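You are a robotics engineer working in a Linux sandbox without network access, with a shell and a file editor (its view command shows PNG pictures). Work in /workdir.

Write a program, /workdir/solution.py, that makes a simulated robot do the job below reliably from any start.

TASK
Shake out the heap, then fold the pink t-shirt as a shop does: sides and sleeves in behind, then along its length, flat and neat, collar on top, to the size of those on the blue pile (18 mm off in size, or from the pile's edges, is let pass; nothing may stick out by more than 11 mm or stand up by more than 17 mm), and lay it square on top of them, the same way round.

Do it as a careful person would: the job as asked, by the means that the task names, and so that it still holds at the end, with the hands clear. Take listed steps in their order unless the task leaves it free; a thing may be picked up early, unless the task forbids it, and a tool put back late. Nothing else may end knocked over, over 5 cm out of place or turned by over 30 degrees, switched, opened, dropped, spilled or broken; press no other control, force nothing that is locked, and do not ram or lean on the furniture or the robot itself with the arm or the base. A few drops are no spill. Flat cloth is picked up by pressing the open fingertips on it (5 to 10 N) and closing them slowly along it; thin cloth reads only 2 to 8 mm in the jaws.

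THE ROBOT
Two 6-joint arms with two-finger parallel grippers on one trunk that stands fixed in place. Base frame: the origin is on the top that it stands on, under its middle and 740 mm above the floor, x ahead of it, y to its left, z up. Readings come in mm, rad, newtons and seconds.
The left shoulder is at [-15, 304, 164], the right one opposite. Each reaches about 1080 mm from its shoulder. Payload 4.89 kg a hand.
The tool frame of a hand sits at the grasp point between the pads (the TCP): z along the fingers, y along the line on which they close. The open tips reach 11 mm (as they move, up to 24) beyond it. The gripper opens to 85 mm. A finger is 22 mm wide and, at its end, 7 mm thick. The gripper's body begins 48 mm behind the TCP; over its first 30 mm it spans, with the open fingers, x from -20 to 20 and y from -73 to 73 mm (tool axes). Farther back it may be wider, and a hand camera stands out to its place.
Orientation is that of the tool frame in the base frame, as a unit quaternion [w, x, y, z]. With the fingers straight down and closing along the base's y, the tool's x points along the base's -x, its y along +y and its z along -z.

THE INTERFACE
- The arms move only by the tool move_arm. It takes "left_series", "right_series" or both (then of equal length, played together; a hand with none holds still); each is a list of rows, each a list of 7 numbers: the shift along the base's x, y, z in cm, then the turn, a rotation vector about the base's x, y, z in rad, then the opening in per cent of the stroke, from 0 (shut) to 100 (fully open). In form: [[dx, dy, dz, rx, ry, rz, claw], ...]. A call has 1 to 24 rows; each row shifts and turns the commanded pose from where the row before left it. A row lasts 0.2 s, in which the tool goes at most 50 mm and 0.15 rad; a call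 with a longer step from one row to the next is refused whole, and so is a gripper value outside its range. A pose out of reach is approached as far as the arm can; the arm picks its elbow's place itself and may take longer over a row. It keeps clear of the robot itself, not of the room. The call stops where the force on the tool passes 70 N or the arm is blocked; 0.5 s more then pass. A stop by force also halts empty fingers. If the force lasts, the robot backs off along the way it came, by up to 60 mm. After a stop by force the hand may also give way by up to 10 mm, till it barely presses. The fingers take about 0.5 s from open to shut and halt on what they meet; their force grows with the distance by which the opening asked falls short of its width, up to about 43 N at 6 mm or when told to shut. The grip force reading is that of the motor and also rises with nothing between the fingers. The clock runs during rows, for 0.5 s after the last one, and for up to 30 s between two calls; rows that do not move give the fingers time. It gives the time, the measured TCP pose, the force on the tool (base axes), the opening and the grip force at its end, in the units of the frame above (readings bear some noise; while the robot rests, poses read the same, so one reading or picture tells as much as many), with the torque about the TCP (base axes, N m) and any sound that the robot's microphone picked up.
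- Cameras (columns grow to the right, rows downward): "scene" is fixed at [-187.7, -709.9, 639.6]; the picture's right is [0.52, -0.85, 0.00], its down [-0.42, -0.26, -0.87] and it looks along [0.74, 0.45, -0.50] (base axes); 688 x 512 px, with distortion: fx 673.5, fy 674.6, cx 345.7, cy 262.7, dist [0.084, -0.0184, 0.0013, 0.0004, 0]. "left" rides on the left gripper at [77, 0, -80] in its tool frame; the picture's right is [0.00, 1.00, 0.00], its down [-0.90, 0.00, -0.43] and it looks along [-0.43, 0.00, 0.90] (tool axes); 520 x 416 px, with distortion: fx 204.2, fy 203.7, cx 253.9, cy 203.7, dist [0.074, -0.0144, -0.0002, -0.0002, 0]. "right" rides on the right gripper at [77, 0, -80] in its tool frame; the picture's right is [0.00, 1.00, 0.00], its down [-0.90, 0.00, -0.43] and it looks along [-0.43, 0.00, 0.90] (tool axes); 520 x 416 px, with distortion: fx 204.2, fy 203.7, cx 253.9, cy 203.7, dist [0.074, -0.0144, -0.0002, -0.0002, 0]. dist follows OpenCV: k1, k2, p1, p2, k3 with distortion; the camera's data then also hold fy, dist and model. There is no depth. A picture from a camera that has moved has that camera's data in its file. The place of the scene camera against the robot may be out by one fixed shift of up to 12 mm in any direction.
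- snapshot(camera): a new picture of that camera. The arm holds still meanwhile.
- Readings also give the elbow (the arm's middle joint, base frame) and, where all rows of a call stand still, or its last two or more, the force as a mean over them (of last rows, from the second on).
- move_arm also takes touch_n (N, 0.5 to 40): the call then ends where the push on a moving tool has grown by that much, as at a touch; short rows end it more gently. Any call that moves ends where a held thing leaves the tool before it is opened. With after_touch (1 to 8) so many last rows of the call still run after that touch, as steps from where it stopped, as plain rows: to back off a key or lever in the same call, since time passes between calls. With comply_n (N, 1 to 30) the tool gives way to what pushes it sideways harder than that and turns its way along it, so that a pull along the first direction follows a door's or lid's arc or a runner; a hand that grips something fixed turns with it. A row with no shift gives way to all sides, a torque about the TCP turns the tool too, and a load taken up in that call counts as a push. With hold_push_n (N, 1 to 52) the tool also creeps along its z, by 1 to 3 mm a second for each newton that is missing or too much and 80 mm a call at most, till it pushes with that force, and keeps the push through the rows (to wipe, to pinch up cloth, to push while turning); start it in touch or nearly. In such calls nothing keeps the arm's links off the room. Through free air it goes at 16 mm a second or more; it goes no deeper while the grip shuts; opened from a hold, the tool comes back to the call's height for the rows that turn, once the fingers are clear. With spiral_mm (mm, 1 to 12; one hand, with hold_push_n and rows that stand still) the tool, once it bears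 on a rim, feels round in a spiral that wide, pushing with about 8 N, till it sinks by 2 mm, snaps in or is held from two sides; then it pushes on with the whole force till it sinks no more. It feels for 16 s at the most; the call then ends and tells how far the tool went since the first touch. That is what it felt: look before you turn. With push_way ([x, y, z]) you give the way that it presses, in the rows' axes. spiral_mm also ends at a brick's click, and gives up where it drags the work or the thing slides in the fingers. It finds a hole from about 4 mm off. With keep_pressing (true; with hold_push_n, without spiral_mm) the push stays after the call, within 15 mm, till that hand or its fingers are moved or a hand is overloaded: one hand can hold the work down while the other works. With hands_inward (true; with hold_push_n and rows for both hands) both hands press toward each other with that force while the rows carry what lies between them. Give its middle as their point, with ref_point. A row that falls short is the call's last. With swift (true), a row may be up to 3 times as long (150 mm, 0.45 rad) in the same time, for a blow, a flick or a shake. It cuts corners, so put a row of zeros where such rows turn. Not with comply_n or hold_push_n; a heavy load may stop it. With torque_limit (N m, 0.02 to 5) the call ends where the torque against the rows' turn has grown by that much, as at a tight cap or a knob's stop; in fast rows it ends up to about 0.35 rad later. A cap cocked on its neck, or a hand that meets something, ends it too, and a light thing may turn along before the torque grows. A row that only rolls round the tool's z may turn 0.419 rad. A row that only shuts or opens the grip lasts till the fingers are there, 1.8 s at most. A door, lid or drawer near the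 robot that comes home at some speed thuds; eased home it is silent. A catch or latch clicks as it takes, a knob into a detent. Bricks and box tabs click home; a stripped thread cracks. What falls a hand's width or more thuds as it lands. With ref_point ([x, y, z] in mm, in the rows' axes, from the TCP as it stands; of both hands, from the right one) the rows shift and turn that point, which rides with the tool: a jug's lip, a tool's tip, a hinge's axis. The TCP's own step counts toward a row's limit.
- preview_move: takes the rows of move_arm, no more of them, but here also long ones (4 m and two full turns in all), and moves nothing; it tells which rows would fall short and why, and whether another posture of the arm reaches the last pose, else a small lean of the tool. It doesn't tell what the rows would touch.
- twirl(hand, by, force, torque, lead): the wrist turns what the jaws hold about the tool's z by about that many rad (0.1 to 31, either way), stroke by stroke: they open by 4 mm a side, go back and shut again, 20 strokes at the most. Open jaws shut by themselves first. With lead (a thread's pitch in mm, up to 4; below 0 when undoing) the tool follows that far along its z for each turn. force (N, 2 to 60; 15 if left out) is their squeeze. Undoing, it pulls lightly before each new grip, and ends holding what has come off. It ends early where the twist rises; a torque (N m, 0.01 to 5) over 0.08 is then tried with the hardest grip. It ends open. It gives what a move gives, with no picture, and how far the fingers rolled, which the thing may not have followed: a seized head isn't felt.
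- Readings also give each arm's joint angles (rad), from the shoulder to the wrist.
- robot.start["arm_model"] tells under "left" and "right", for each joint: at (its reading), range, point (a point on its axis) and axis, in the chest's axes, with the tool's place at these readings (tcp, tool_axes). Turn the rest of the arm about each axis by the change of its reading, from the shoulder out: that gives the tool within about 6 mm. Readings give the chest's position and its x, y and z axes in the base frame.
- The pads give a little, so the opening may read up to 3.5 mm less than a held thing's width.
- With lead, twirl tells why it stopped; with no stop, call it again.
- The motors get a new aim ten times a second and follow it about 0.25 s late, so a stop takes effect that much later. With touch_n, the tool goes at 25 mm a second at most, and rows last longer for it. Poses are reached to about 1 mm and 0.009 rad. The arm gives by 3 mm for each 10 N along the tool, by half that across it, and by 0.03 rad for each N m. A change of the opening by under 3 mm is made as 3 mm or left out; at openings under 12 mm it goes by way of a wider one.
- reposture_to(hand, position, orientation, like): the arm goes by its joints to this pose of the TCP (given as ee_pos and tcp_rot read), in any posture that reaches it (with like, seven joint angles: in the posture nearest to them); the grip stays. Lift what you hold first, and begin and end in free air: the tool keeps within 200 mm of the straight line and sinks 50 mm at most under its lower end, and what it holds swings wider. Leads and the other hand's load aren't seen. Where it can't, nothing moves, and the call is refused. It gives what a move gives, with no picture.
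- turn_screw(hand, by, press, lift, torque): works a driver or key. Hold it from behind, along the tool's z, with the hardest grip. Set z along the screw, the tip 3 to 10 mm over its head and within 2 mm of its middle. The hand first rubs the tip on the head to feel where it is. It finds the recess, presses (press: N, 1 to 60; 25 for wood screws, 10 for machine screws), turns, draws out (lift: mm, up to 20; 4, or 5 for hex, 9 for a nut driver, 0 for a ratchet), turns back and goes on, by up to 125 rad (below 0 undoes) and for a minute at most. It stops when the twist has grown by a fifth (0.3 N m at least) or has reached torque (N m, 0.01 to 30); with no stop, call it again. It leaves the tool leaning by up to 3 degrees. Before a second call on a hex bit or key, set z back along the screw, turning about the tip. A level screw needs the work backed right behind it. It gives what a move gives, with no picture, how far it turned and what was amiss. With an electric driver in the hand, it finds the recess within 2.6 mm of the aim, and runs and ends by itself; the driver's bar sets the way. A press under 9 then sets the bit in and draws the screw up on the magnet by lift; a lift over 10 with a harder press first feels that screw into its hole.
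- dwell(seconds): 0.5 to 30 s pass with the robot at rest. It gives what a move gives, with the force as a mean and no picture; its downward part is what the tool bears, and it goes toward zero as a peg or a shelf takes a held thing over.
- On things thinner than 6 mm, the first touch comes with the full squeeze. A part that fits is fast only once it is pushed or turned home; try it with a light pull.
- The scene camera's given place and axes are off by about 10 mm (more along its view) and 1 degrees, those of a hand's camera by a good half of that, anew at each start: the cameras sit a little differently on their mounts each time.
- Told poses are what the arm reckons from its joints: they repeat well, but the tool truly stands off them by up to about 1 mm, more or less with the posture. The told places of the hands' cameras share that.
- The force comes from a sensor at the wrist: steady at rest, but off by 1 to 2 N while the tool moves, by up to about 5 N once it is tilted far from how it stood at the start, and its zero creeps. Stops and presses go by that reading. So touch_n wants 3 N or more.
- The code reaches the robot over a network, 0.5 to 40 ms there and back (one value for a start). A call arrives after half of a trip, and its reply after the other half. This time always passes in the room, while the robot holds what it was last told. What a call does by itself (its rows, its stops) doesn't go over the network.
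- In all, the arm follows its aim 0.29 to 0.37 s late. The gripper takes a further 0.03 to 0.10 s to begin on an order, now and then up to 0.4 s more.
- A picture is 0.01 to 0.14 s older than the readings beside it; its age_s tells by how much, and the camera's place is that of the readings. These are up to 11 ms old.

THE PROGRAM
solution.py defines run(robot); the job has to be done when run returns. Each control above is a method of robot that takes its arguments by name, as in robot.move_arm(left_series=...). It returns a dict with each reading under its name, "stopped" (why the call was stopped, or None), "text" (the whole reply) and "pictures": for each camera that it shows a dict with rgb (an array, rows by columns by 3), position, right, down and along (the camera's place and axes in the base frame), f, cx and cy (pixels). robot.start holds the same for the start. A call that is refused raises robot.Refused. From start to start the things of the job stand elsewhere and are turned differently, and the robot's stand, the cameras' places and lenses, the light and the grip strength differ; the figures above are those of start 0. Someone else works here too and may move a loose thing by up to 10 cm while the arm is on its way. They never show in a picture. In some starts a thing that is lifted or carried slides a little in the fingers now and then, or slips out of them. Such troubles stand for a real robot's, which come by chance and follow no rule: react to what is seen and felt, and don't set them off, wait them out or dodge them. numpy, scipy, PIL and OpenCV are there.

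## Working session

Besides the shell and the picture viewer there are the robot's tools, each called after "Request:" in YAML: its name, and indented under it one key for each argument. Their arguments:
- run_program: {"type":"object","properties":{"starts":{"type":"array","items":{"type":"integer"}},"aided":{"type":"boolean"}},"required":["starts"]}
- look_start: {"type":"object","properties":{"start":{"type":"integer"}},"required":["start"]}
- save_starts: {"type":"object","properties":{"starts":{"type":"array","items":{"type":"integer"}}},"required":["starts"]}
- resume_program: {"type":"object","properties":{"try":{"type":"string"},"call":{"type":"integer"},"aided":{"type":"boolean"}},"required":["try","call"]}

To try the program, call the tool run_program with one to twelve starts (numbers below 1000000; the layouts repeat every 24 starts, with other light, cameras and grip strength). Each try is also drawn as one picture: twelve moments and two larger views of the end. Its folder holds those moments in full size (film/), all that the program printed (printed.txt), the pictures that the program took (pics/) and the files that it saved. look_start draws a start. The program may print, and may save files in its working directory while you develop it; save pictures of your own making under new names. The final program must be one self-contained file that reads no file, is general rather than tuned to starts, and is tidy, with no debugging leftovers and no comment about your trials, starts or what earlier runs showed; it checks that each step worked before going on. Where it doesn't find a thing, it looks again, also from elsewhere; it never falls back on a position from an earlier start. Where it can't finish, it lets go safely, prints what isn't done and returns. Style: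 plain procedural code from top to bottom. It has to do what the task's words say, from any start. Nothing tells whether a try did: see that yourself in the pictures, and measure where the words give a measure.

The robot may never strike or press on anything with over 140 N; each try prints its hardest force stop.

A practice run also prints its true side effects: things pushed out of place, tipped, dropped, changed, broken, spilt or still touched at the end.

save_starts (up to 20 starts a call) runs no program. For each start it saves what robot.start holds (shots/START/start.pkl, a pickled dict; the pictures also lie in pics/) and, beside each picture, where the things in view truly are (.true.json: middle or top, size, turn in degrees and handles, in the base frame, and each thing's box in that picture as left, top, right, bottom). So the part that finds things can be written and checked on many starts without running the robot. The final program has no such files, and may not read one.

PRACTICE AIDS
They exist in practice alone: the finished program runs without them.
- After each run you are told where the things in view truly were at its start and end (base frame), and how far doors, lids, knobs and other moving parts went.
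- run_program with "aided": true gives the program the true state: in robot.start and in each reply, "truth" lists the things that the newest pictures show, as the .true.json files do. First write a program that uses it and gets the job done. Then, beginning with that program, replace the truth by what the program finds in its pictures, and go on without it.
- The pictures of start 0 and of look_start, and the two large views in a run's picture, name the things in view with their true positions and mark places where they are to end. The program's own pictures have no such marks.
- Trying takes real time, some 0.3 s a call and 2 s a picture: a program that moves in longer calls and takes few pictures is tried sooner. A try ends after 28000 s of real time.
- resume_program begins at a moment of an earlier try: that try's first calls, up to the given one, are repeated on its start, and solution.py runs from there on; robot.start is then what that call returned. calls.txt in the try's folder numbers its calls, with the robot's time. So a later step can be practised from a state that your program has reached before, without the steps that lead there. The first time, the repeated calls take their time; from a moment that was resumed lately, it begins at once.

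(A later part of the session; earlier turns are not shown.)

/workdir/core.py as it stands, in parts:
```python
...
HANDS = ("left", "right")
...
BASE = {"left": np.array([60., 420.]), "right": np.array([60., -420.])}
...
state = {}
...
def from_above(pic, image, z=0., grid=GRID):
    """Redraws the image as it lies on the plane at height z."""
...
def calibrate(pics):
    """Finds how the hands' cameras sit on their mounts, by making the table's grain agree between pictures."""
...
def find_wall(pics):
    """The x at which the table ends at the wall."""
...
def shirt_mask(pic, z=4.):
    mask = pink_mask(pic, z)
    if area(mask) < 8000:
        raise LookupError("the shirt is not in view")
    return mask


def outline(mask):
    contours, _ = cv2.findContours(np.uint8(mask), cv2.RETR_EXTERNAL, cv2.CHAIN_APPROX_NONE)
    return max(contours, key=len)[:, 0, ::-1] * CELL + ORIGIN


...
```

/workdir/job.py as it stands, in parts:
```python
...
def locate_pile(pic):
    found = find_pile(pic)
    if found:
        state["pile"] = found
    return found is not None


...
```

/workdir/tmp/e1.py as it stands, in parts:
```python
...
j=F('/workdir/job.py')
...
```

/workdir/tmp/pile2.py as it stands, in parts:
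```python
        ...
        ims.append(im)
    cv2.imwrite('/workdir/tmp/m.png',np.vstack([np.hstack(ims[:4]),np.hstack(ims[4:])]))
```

View /workdir/runs/051_start25/film.png

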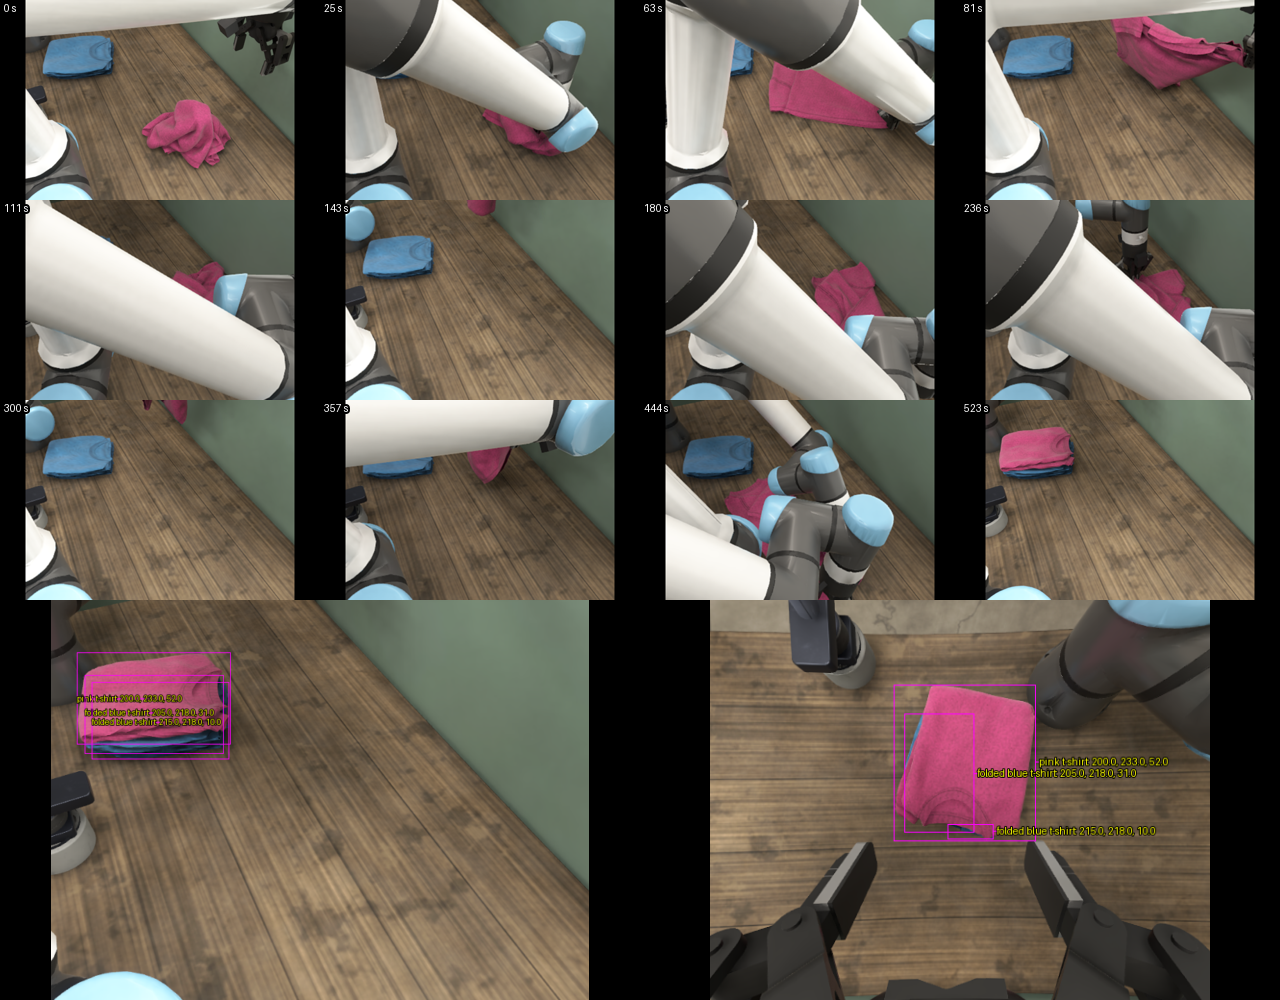

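```bash
cd /workdir; ls runs/051_start25/pics | grep png | tr '\n' ' '; echo; cat runs/051_start25/pics/$(ls runs/051_start25/pics | grep json | head -1) | tr -d '\n ' | cut -c1-700; echo; grep -v preview runs/051_start25/calls.txt | awk '{printf "%s:%s%s ", $1,$2,($4=="snapshot"?"S":"")}' | cut -c1-2500
```

```text
000_left.png 000_right.png 000_scene.png 003_left.png 004_right.png 006_left.png 007_right.png 010_left.png 011_right.png 013_left.png 014_right.png 016_right.png 026_left.png 036_right.png 045_left.png 059_right.png 062_right.png 074_left.png 082_right.png 088_right.png 099_left.png 108_right.png 113_right.png 124_left.png 132_right.png 143_left.png 152_right.png 160_left.png 172_right.png 175_right.png 185_left.png 194_right.png 202_left.png 213_right.png 224_right.png 226_right.png 237_right.png 239_right.png 247_right.png 262_left.png 263_right.png 324_right.png 
{"position":[308.8,-47.8,441.9],"right":[0.0011,1.0,-0.0009],"down":[0.9036,-0.0006,0.4284],"along":[0.4284,-0.0013,-0.9036],"f":204.2,"cx":253.9,"cy":203.7,"fy":203.7,"dist":[0.074,-0.0144,-0.0002,-0.0002,0],"model":"radial","age_s":0.067}

1:1.1 2:2.8 3:2.8S 4:2.9S 5:4.7 6:4.7S 7:4.7S 8:6.9 9:6.9S 10:6.9S 11:8.3 12:8.3S 13:8.3S 14:11.8 15:11.8S 16:13.7 17:14.9 18:18.9 19:20.7 20:22.5 21:25.1 22:25.1S 23:26.9 24:27.9 25:35.8 26:38.2 27:40.0 28:43.8 29:44.6 30:44.6S 31:47.0 32:48.0 33:57.9 34:60.7 35:63.3 36:66.1 37:66.1S 38:67.9 39:68.9 40:72.7 41:75.7 42:77.6 43:80.8 44:83.4 45:85.2 46:87.5 47:87.5S 48:89.7 49:91.1 50:91.1S 51:93.3 52:94.5 53:95.4 54:102.4 55:105.3 56:107.1 57:111.0 58:111.7 59:111.7S 60:113.7 61:114.7 62:116.5 63:119.7 64:122.6 65:124.8 66:124.8S 67:127.1 68:128.4 69:130.0 70:132.7 71:132.7S 72:134.7 73:135.9 74:136.9 75:139.9 76:142.7 77:144.4 78:147.4 79:148.2 80:148.2S 81:149.9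 82:150.8 83:153.0 84:156.2 85:158.2 86:161.3 87:161.3S 88:163.6 89:164.9 90:166.5 91:169.1 92:169.1S 93:171.0 94:172.2 95:173.2 96:180.3 97:183.1 98:184.9 99:188.1 100:189.7 101:189.7S 102:192.2 103:193.1 104:195.5 105:197.9 106:199.9 107:202.2 108:202.2S 109:204.2 110:205.4 111:206.4 112:218.2 113:221.0 114:222.8 115:225.8 116:226.7 117:226.7S 118:228.3 119:229.3 120:236.5 121:238.9 122:240.7 123:244.5 124:245.4 125:245.4S 126:247.1 127:248.1 128:253.1 129:256.1 130:258.7 131:261.5 132:261.5S 133:263.3 134:264.3 135:268.1 136:271.1 137:272.7 138:275.7 139:278.3 140:280.0 141:282.4 142:282.4S 143:284.3 144:285.7 145:285.7S 146:287.6 147:288.7 148:289.7 149:296.9 150:299.8 151:301.6 152:305.4 153:306.2 154:306.2S 155:307.9 156:308.8 157:316.3 158:318.9 159:320.6 160:324.5 161:325.4 162:325.4S 163:327.0 164:328.0 165:337.4 166:340.2 167:343.7 168:346.4 169:346.5S 170:348.4 171:349.4 172:354.0 173:357.0 174:358.8 175:362.0 176:364.6 177:367.2 178:369.4 179:369.4S 180:371.7 181:372.7 182:376.4 183:377.4 184:380.0 185:383.1 186:385.7 187:387.5 188:389.7 189:389.7S 190:391.4 191:391.4S 192:394.0 193:395.0 194:398.8 195:400.0 196:402.8 197:405.9 198:408.5 199:410.3 200:412.5 201:412.5S 202:414.2 203:414.2S 204:416.8 205:417.8 206:421.0 207:423.0 208:426.0 209:428.2 210:428.2S 211:431.7 213:433.4 214:434.4 215:442.8 216:444.2 217:445.2 218:452.8 219:455.8 220:457.8 221:460.2 222:461.4 223:464.1 224:464.1S 225:464.3S 226:467.1 227:468.4 228:469.4 229:476.4 230:478.6 231:481.6 232:482.4 248:485.5 249:487.8 250:489.8 251:491.2 252:494.3 253:495.8 255:498.2 256:500.0 258:501.6 260:504.0 262:506.0 264:508.4 266:510.1 268:512.3 270:513.9 272:515.5 274:517.4 276:519.0 281:521.0 282:522.6 283:522.6S 
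```

```bash
cd /workdir; cat > tmp/offl.py <<'E'
import sys,glob,json,os,pickle,re,cv2,numpy as np
sys.path.insert(0,'/workdir')
import core
from job import *
np.set_printoptions(precision=1,suppress=True,linewidth=200)
def load(d):
    pics=[]
    for f in sorted(glob.glob(d+'/pics/*.png')):
        n,h=os.path.basename(f)[:-4].split('_')
        if int(n)==0: continue
        p=json.load(open(f[:-4]+'.json')); p['position']=np.array(p['position']); p['rgb']=cv2.imread(f)[:,:,::-1].copy(); p['hand']=h; p['n']=int(n); pics.append(p)
    c=d+'/cal.pkl'
    if os.path.exists(c): state.update(pickle.load(open(c,'rb')))
    else:
        state.update(wall=np.inf,mount={h:np.zeros(6) for h in HANDS}); calibrate(pics[:8]); state['wall']=find_wall(pics[:8])
        any(locate_pile(pics[k]) for k in (4,2,6,0,1)); pickle.dump({k:state[k] for k in('wall','mount','pile')},open(c,'wb'))
    return pics
def top(p,z=4.,label=''):
    im=from_above(p,p['rgb'][:,:,::-1].copy(),z)
    im=im[90:-35,40:-40].copy(); cv2.putText(im,f"{label} {p['n']}{p['hand'][0]}",(4,18),0,0.6,(0,255,255),1); return im
def close(p,centre,axes,z,half=(165,150),res=0.7,label='',rect=True):
    G=centre+np.stack(np.meshgrid(np.arange(-half[0],half[0],res),np.arange(-half[1],half[1],res),indexing='ij'),-1)@axes
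    im=from_above(p,p['rgb'][:,:,::-1].copy(),z,G); px=lambda q:(int((q[1]+half[1])/res),int((q[0]+half[0])/res))
    if rect: cv2.rectangle(im,px([-122,-107.5]),px([122,107.5]),(0,255,255),1)
    cv2.putText(im,label,(4,18),0,0.6,(0,255,255),1); return im
def sheet(ims,cols,f='/workdir/tmp/m.png',scale=1.):
    h,w=max(i.shape[0] for i in ims),max(i.shape[1] for i in ims); rows=-(-len(ims)//cols); S=np.zeros((rows*h,cols*w,3),np.uint8)
    for k,i in enumerate(ims): S[k//cols*h:k//cols*h+i.shape[0],k%cols*w:k%cols*w+i.shape[1]]=i
    cv2.imwrite(f,cv2.resize(S,None,fx=scale,fy=scale,interpolation=cv2.INTER_AREA))
E
cat > tmp/v1.py <<'E'
from offl import *
pics=load('/workdir/runs/051_start25')
sheet([top(p) for p in pics[8:33]],5,scale=0.66)
ims=[]
for s in (25,33,38,46,27,31):
    pics=load(f'/workdir/runs/051_start{s}'); locate_pile(pics[-3]); c,ax=state['pile']; print(s,c,np.degrees(np.arctan2(*ax[0][::-1])).round(1))
    ims.append(close(pics[-1],c,ax,56,label=str(s)))
sheet(ims,3,'/workdir/tmp/m2.png')
E
cd tmp; python3 v1.py
```

```text
25 [203.5 217.1] -15.3
33 [ 96.  198.3] 12.2
38 [207.1  85. ] 13.2
46 [ 95.6 201.7] 3.1
27 [120.4 181.6] -1.5
31 [200.9 203.9] -11.1
```

View /workdir/tmp/m.png

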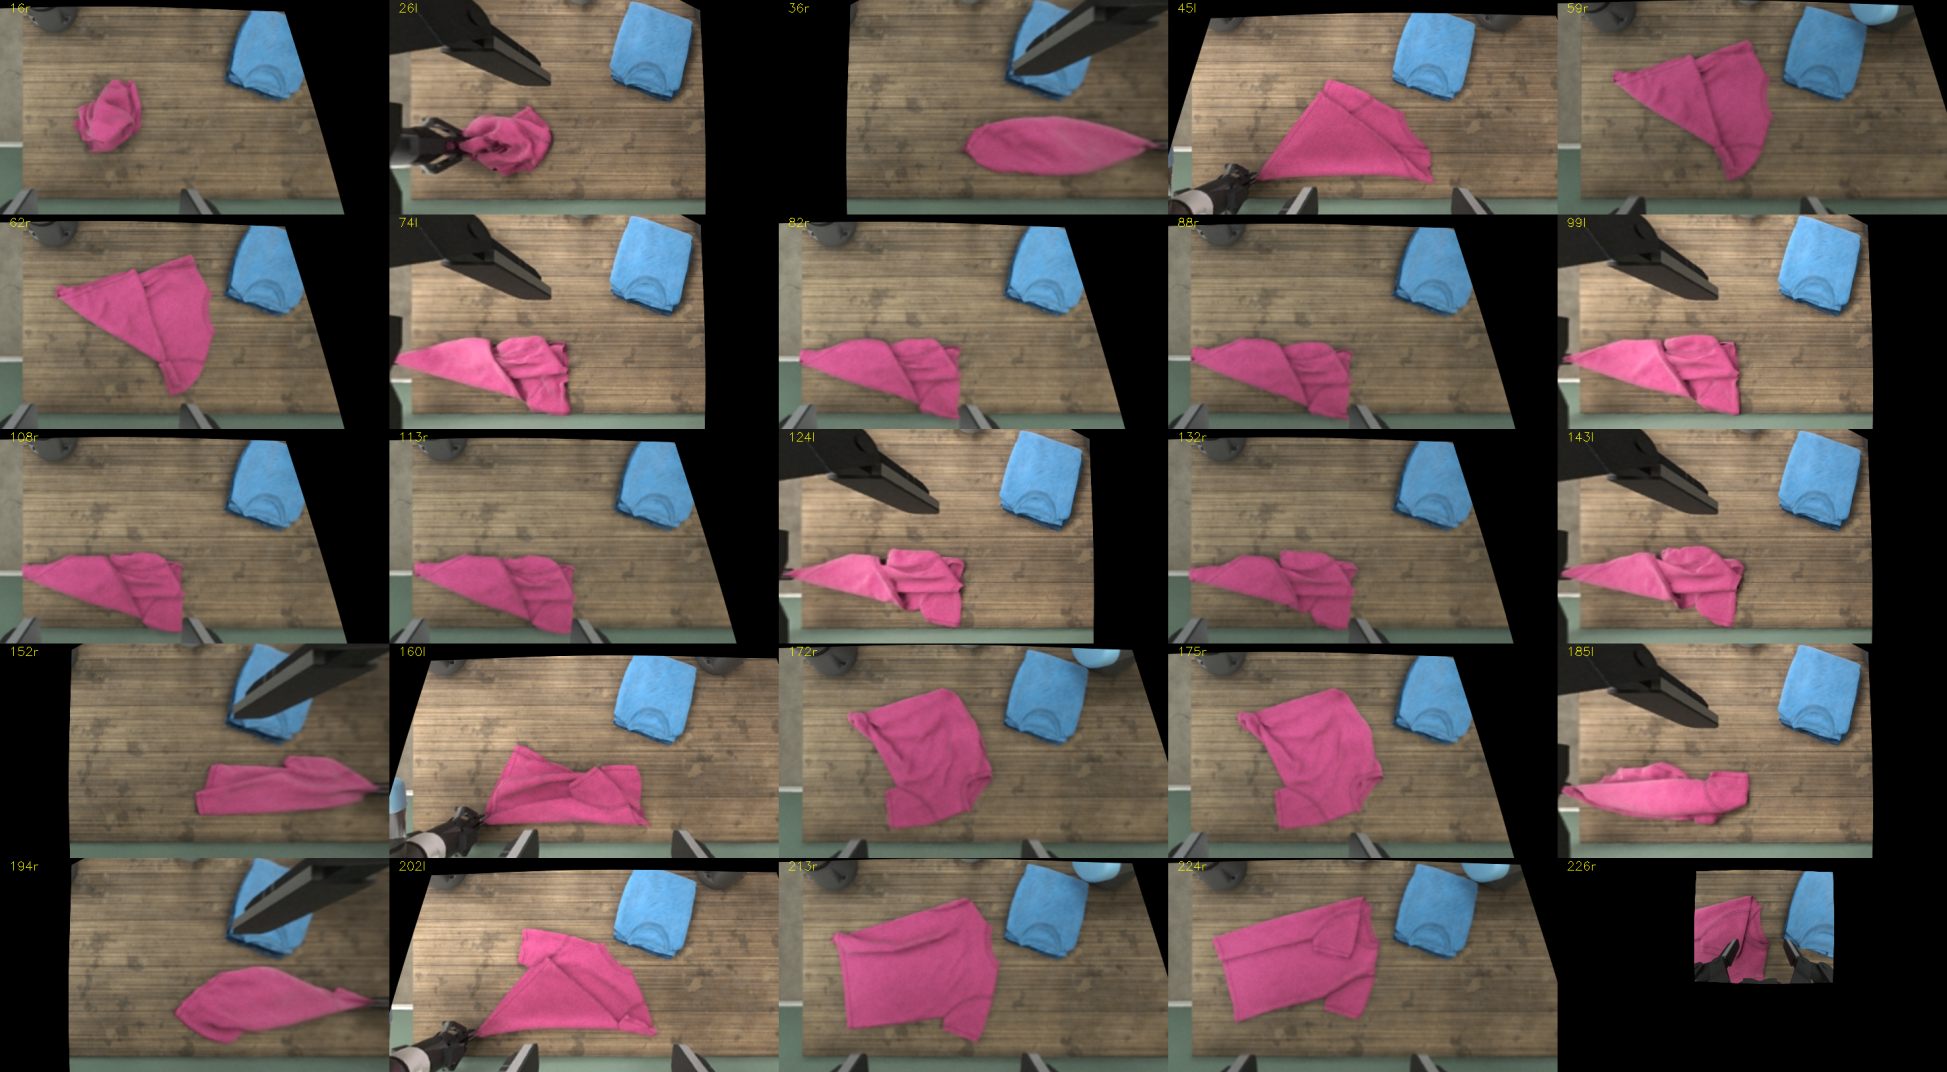

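View /workdir/tmp/m2.png

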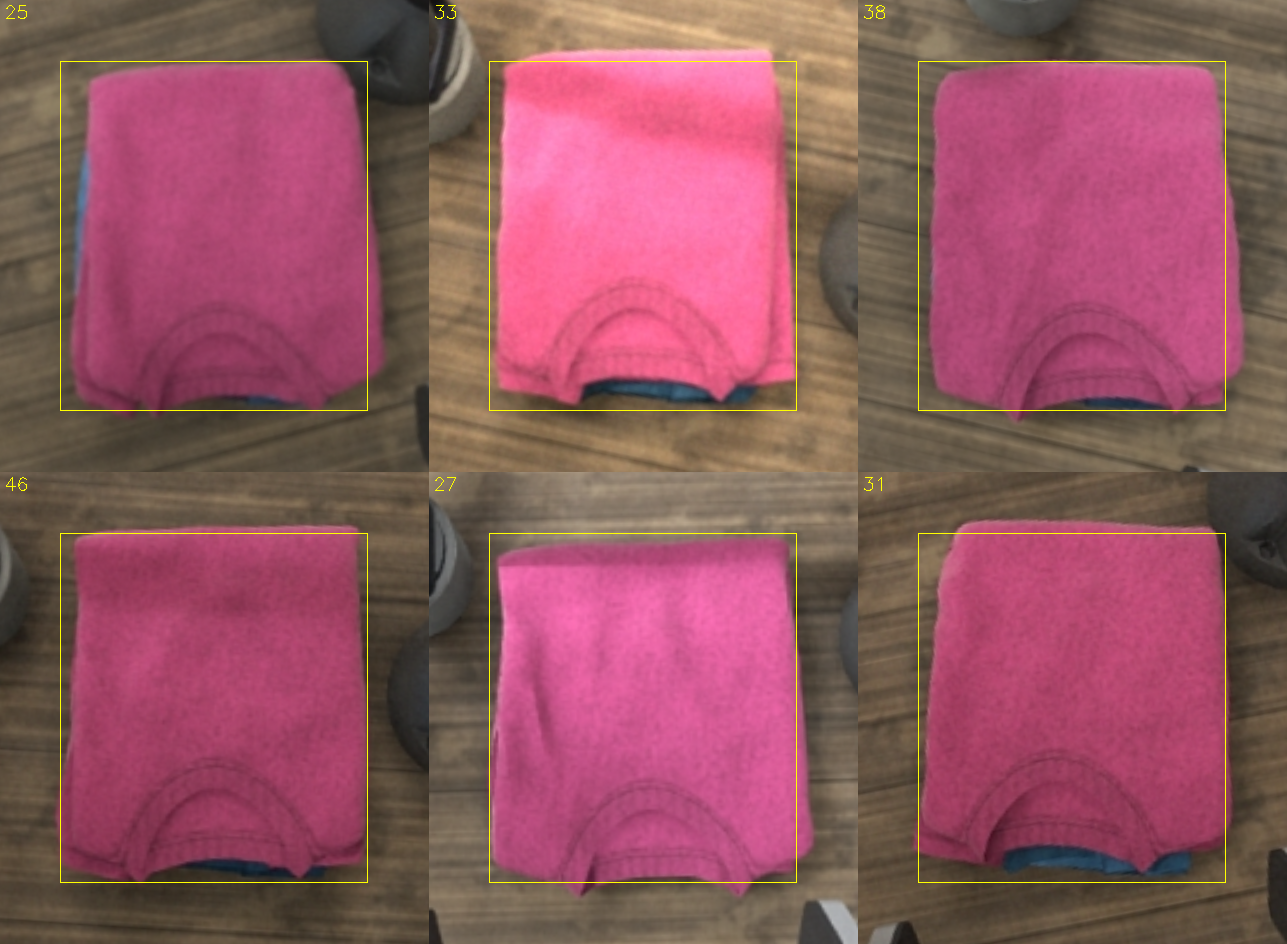

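```bash
cd /workdir; ls shots | tr '\n' ' '; python3 - <<'E'
import pickle,numpy as np,glob
for n in (0,1,7,11,14):
    try: s=pickle.load(open(f'shots/{n}/start.pkl','rb'))
    except Exception as e: print(n,e); continue
    m=s['arm_model']['left']; print(n,s['chest position'],[ (np.round(j['point']).tolist(),np.round(j['axis'],2).tolist()) for j in (m['joints'] if 'joints' in m else m)[:2]] if not isinstance(m,dict) or 'joints' in m else list(m.keys()))
E
python3 - <<'E'
import cv2,glob,numpy as np
ims=[]
for s in (25,31):
    f=sorted(glob.glob(f'/workdir/runs/051_start{s}/pics/*right.png'))[-1]; im=cv2.imread(f); ims.append(cv2.resize(im[0:220,230:480],None,fx=3,fy=3,interpolation=cv2.INTER_CUBIC))
a=np.hstack(ims)
b=[cv2.resize(cv2.imread(sorted(glob.glob(f'/workdir/runs/051_start{s}/film/*.png'))[-1])[20:240,0:250],None,fx=3,fy=3,interpolation=cv2.INTER_CUBIC) for s in (25,31)]
cv2.imwrite('/workdir/tmp/m.png',np.vstack([a,np.hstack(b)]))
E
```

```text
0 1 10 11 12 13 14 15 16 17 18 19 2 20 21 22 23 3 4 5 6 7 8 9 0 [0.1, 0.1, 164.2] ['at', 'range', 'point', 'axis', 'slides', 'tcp', 'tool_axes']
1 [-0.0, 0.1, 164.1] ['at', 'range', 'point', 'axis', 'slides', 'tcp', 'tool_axes']
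7 [-0.0, 0.0, 163.7] ['at', 'range', 'point', 'axis', 'slides', 'tcp', 'tool_axes']
11 [0.2, -0.0, 164.0] ['at', 'range', 'point', 'axis', 'slides', 'tcp', 'tool_axes']
14 [0.2, -0.1, 164.1] ['at', 'range', 'point', 'axis', 'slides', 'tcp', 'tool_axes']
```

View /workdir/tmp/m.png

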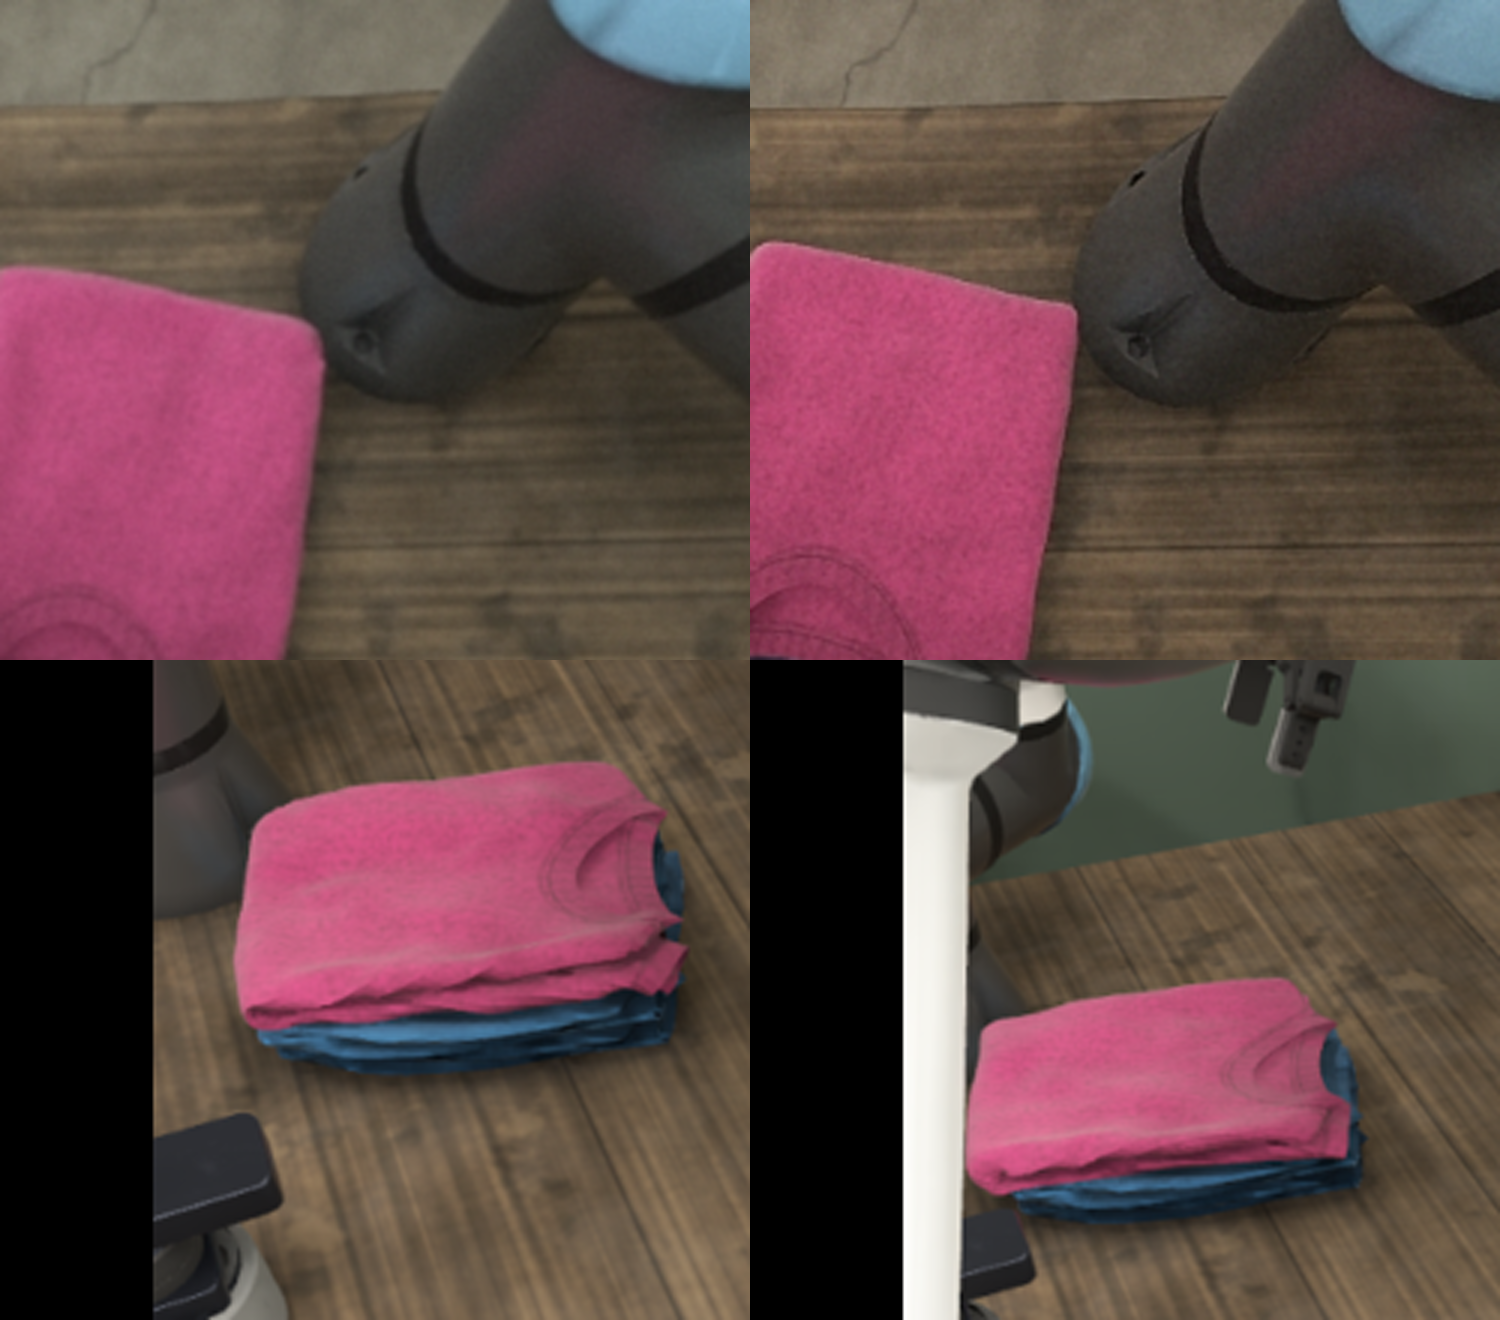

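```bash
cd /workdir; grep TRUTH runs/050_start17/log.txt | sed -n '6,7p' | cut -c1-600; for s in 9 16 6 17 14 22 1; do echo -n "$s: "; grep TRUTH runs/050_start$s/log.txt | grep -o "'[a-z_]*\(open\|spread\|cover\)[a-z_]*': [0-9.]*" | awk '{printf "%s ",$2}'; echo; done
cat > tmp/v2.py <<'E'
from offl import *
for s in (25,33,38,46,27,31):
    pics=load(f'/workdir/runs/051_start{s}'); locate_pile(pics[-3]); c,ax=state['pile']
    o=outline(shirt_mask(pics[-1],56.)); d=np.linalg.norm(o-BASE['left'],axis=1); print(s,d.min().round(1),(o[d.argmin()]-c)@ax.T,(BASE['left']-c)@ax.T)
import pickle
for s in (1,):
    for f in sorted(glob.glob(f'/workdir/runs/050_start{s}/p*.pkl'))[-4:]:
        p,t,st=pickle.load(open(f,'rb')); state.update(st)
        try:
            o=outline(shirt_mask(p,56.)); print(f,np.linalg.norm(o-BASE['left'],axis=1).min())
        except Exception as e: print(e)
t=json.load(open('/workdir/shots/1/pics/000_scene.true.json')) if os.path.exists('/workdir/shots/1/pics/000_scene.true.json') else None
print(json.dumps(t)[:1500])
E
cd tmp; python3 v2.py
```

```text
TRUTH 6 {'centre': [336.0, -295.0, 35.0], 'top_z': 128.0, 'own_corners': [[256.0, -287.0, 2.0], [333.0, -272.0, 1.0], [349.0, -394.0, 1.0], [279.0, -220.0, 3.0]], 'lies_open': 0.17, 'neck': [427.0, -351.0, 2.0]}
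TRUTH 7 {'centre': [336.0, -295.0, 35.0], 'top_z': 128.0, 'own_corners': [[256.0, -287.0, 2.0], [333.0, -272.0, 1.0], [349.0, -394.0, 1.0], [279.0, -220.0, 3.0]], 'lies_open': 0.17, 'neck': [427.0, -351.0, 2.0]}
9: 0.18 0.18 0.18 0.18 0.18 0.18 0.18 0.18 0.18 0.23 0.4 0.57 0.78 0.76 0.76 0.75 0.75 0.5 0.26 0.26 0.26 0.26 0.26 0.26 0.26 0.26 0.27 0.27 0.27 0.27 0.27 
16: 0.17 0.17 0.17 0.17 0.17 0.17 0.17 0.17 0.17 0.23 0.33 0.56 0.75 0.75 0.75 0.73 0.73 0.51 0.26 0.26 0.27 0.28 0.28 0.28 0.28 
6: 0.17 0.17 0.17 0.17 0.17 0.17 0.17 0.17 0.17 0.21 0.35 0.59 0.84 0.76 0.76 0.74 0.74 0.51 0.26 0.26 0.26 0.26 0.27 0.28 0.28 0.28 0.28 
17: 0.17 0.17 0.17 0.17 0.17 0.17 0.17 0.17 0.17 0.21 0.41 0.6 0.87 0.76 0.76 0.74 0.74 0.52 0.26 0.26 0.28 0.29 0.29 0.29 0.29 
14: 0.17 0.17 0.17 0.17 0.17 0.17 0.17 0.17 0.17 0.21 0.46 0.57 0.8 0.75 0.75 0.75 0.75 0.5 0.5 0.38 0.37 0.62 0.88 0.76 0.76 0.74 0.74 0.49 0.25 0.25 0.23 0.23 0.23 0.23 0.23 0.23 0.23 
22: 0.17 0.17 0.17 0.17 0.17 0.17 0.17 0.17 0.17 0.21 0.39 0.56 0.82 0.74 0.74 0.73 0.73 0.49 0.45 0.31 0.35 0.54 0.57 0.57 
1: 0.17 0.17 0.17 0.17 0.17 0.17 0.17 0.17 0.17 0.21 0.38 0.22 0.35 0.37 0.62 0.76 0.78 0.78 0.51 0.26 0.26 0.26 0.26 0.29 0.3 0.3 
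25 101.5 [-117.2   89.2] [-191.9  158. ]
33 120.9 [ 20.5 103.7] [ 11.8 224.2]
38 251.1 [-26.1 111.9] [-66.4 359.7]
46 114.4 [-19.9 105.6] [-23.6 220. ]
27 130.1 [-57.2 107. ] [-66.5 236.8]
31 102.2 [-122.6  100.3] [-180.   184.8]
/workdir/runs/050_start1/p23.pkl 410.6044325138247
/workdir/runs/050_start1/p24.pkl 91.60785992479029
/workdir/runs/050_start1/p25.pkl 93.23089616645332
/workdir/runs/050_start1/p26.pkl 18.867962264113206
{"time_s": 0.0, "things": [{"name": "pink t-shirt", "centre": [393.0, -245.0, 35.0], "corners": [[282.0, -182.0, 4.0], [370.0, -347.0, 6.0], [499.0, -304.0, 7.0], [428.0, -159.0, 10.0]], "top_z": 128.0, "own_corners": [[313.0, -244.0, 2.0], [388.0, -223.0, 1.0], [414.0, -343.0, 1.0], [330.0, -175.0, 3.0]], "lies_open": 0.17, "neck": [488.0, -294.0, 2.0], "box": [292, 317, 515, 492]}]}
```

```bash
cd /workdir; python3 - <<'E'
import pickle,glob,numpy as np
np.set_printoptions(precision=1,suppress=True,linewidth=200)
for s in (9,16,6,17,1):
    for f in sorted(glob.glob(f'runs/050_start{s}/p*.pkl'))[-5:-3]:
        p,t,st=pickle.load(open(f,'rb')); c,ax=st['pile']
        for x in t:
            if x['name'].startswith('pink'): print(s,f[-7:],'corners',((np.array(x['corners'])[:,:2]-c)@ax.T).round().tolist(),'own',((np.array(x['own_corners'])[:,:2]-c)@ax.T).round().tolist(),'mid',(np.array(x['centre'][:2])-c)@ax.T,x['top_z'])
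import json
for n in (0,7,14):
  for f in glob.glob(f'shots/{n}/pics/*.true.json'):
    for x in json.load(open(f))['things']:
        if 'blue' in x['name']: print(n,{k:v for k,v in x.items() if k!='box'})
E
```

```text
9 p27.pkl corners [[-122.0, 86.0], [-118.0, -93.0], [100.0, -104.0], [101.0, 107.0]] own [[111.0, 71.0], [95.0, -51.0], [29.0, 57.0], [16.0, -67.0]] mid [-11.7  -2. ] 73.0
9 p28.pkl corners [[-128.0, 86.0], [-125.0, -93.0], [98.0, -105.0], [98.0, 106.0]] own [[108.0, 71.0], [93.0, -57.0], [25.0, 58.0], [13.0, -68.0]] mid [-14.8  -2.4] 70.0
16 p21.pkl corners [[-115.0, 100.0], [-114.0, -95.0], [111.0, -94.0], [109.0, 97.0]] own [[106.0, 62.0], [111.0, -45.0], [23.0, 67.0], [22.0, -40.0]] mid [-7.8  3. ] 76.0
16 p22.pkl corners [[-115.0, 100.0], [-116.0, -98.0], [96.0, -110.0], [105.0, 99.0]] own [[106.0, 62.0], [111.0, -45.0], [23.0, 67.0], [22.0, -41.0]] mid [-7.9  2. ] 72.0
6 p23.pkl corners [[-109.0, 96.0], [-105.0, -92.0], [117.0, -96.0], [116.0, 98.0]] own [[105.0, 63.0], [109.0, -53.0], [37.0, 59.0], [36.0, -48.0]] mid [-2.2  2.4] 77.0
6 p24.pkl corners [[-115.0, 94.0], [-112.0, -90.0], [114.0, -94.0], [110.0, 102.0]] own [[104.0, 64.0], [107.0, -54.0], [36.0, 60.0], [33.0, -48.0]] mid [-5.4  3. ] 74.0
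17 p21.pkl corners [[-119.0, 91.0], [-115.0, -97.0], [110.0, -100.0], [111.0, 101.0]] own [[104.0, 58.0], [98.0, -52.0], [46.0, 54.0], [28.0, -50.0]] mid [-6.6  2.3] 78.0
17 p22.pkl corners [[-124.0, 94.0], [-120.0, -94.0], [107.0, -94.0], [105.0, 106.0]] own [[101.0, 61.0], [98.0, -49.0], [42.0, 58.0], [25.0, -49.0]] mid [-10.4   3.7] 72.0
1 p22.pkl corners [[5.0, -191.0], [106.0, -395.0], [273.0, -302.0], [167.0, -108.0]] own [[96.0, -145.0], [35.0, -167.0], [176.0, -223.0], [62.0, -288.0]] mid [ 144.  -260.3] 35.0
1 p23.pkl corners [[7.0, -191.0], [110.0, -394.0], [276.0, -299.0], [168.0, -106.0]] own [[97.0, -144.0], [36.0, -166.0], [178.0, -221.0], [65.0, -287.0]] mid [ 146.3 -258.7] 35.0
7 {'name': 'folded blue t-shirt', 'centre': [201.0, 205.0, 31.0], 'size': [215.0, 244.0, 21.0], 'yaw': -101.0, 'tilt': 0, 'foot_top_z': [21.0, 41.0]}
7 {'name': 'folded blue t-shirt', 'centre': [201.0, 205.0, 31.0], 'size': [215.0, 244.0, 21.0], 'yaw': -101.0, 'tilt': 0, 'foot_top_z': [21.0, 41.0]}
7 {'name': 'folded blue t-shirt', 'centre': [201.0, 205.0, 31.0], 'size': [215.0, 244.0, 21.0], 'yaw': -101.0, 'tilt': 0, 'foot_top_z': [21.0, 41.0]}
14 {'name': 'folded blue t-shirt', 'centre': [212.0, 79.0, 31.0], 'size': [215.0, 244.0, 21.0], 'yaw': -80.0, 'tilt': 0, 'foot_top_z': [21.0, 41.0]}
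14 {'name': 'folded blue t-shirt', 'centre': [223.0, 92.0, 10.0], 'size': [215.0, 244.0, 21.0], 'yaw': -82.0, 'tilt': 0, 'foot_top_z': [-2.0, 22.0]}
14 {'name': 'folded blue t-shirt', 'centre': [212.0, 79.0, 31.0], 'size': [215.0, 244.0, 21.0], 'yaw': -80.0, 'tilt': 0, 'foot_top_z': [21.0, 41.0]}
14 {'name': 'folded blue t-shirt', 'centre': [223.0, 92.0, 10.0], 'size': [215.0, 244.0, 21.0], 'yaw': -82.0, 'tilt': 0, 'foot_top_z': [-2.0, 22.0]}
14 {'name': 'folded blue t-shirt', 'centre': [212.0, 79.0, 31.0], 'size': [215.0, 244.0, 21.0], 'yaw': -80.0, 'tilt': 0, 'foot_top_z': [21.0, 41.0]}
14 {'name': 'folded blue t-shirt', 'centre': [223.0, 92.0, 10.0], 'size': [215.0, 244.0, 21.0], 'yaw': -82.0, 'tilt': 0, 'foot_top_z': [-2.0, 22.0]}
```

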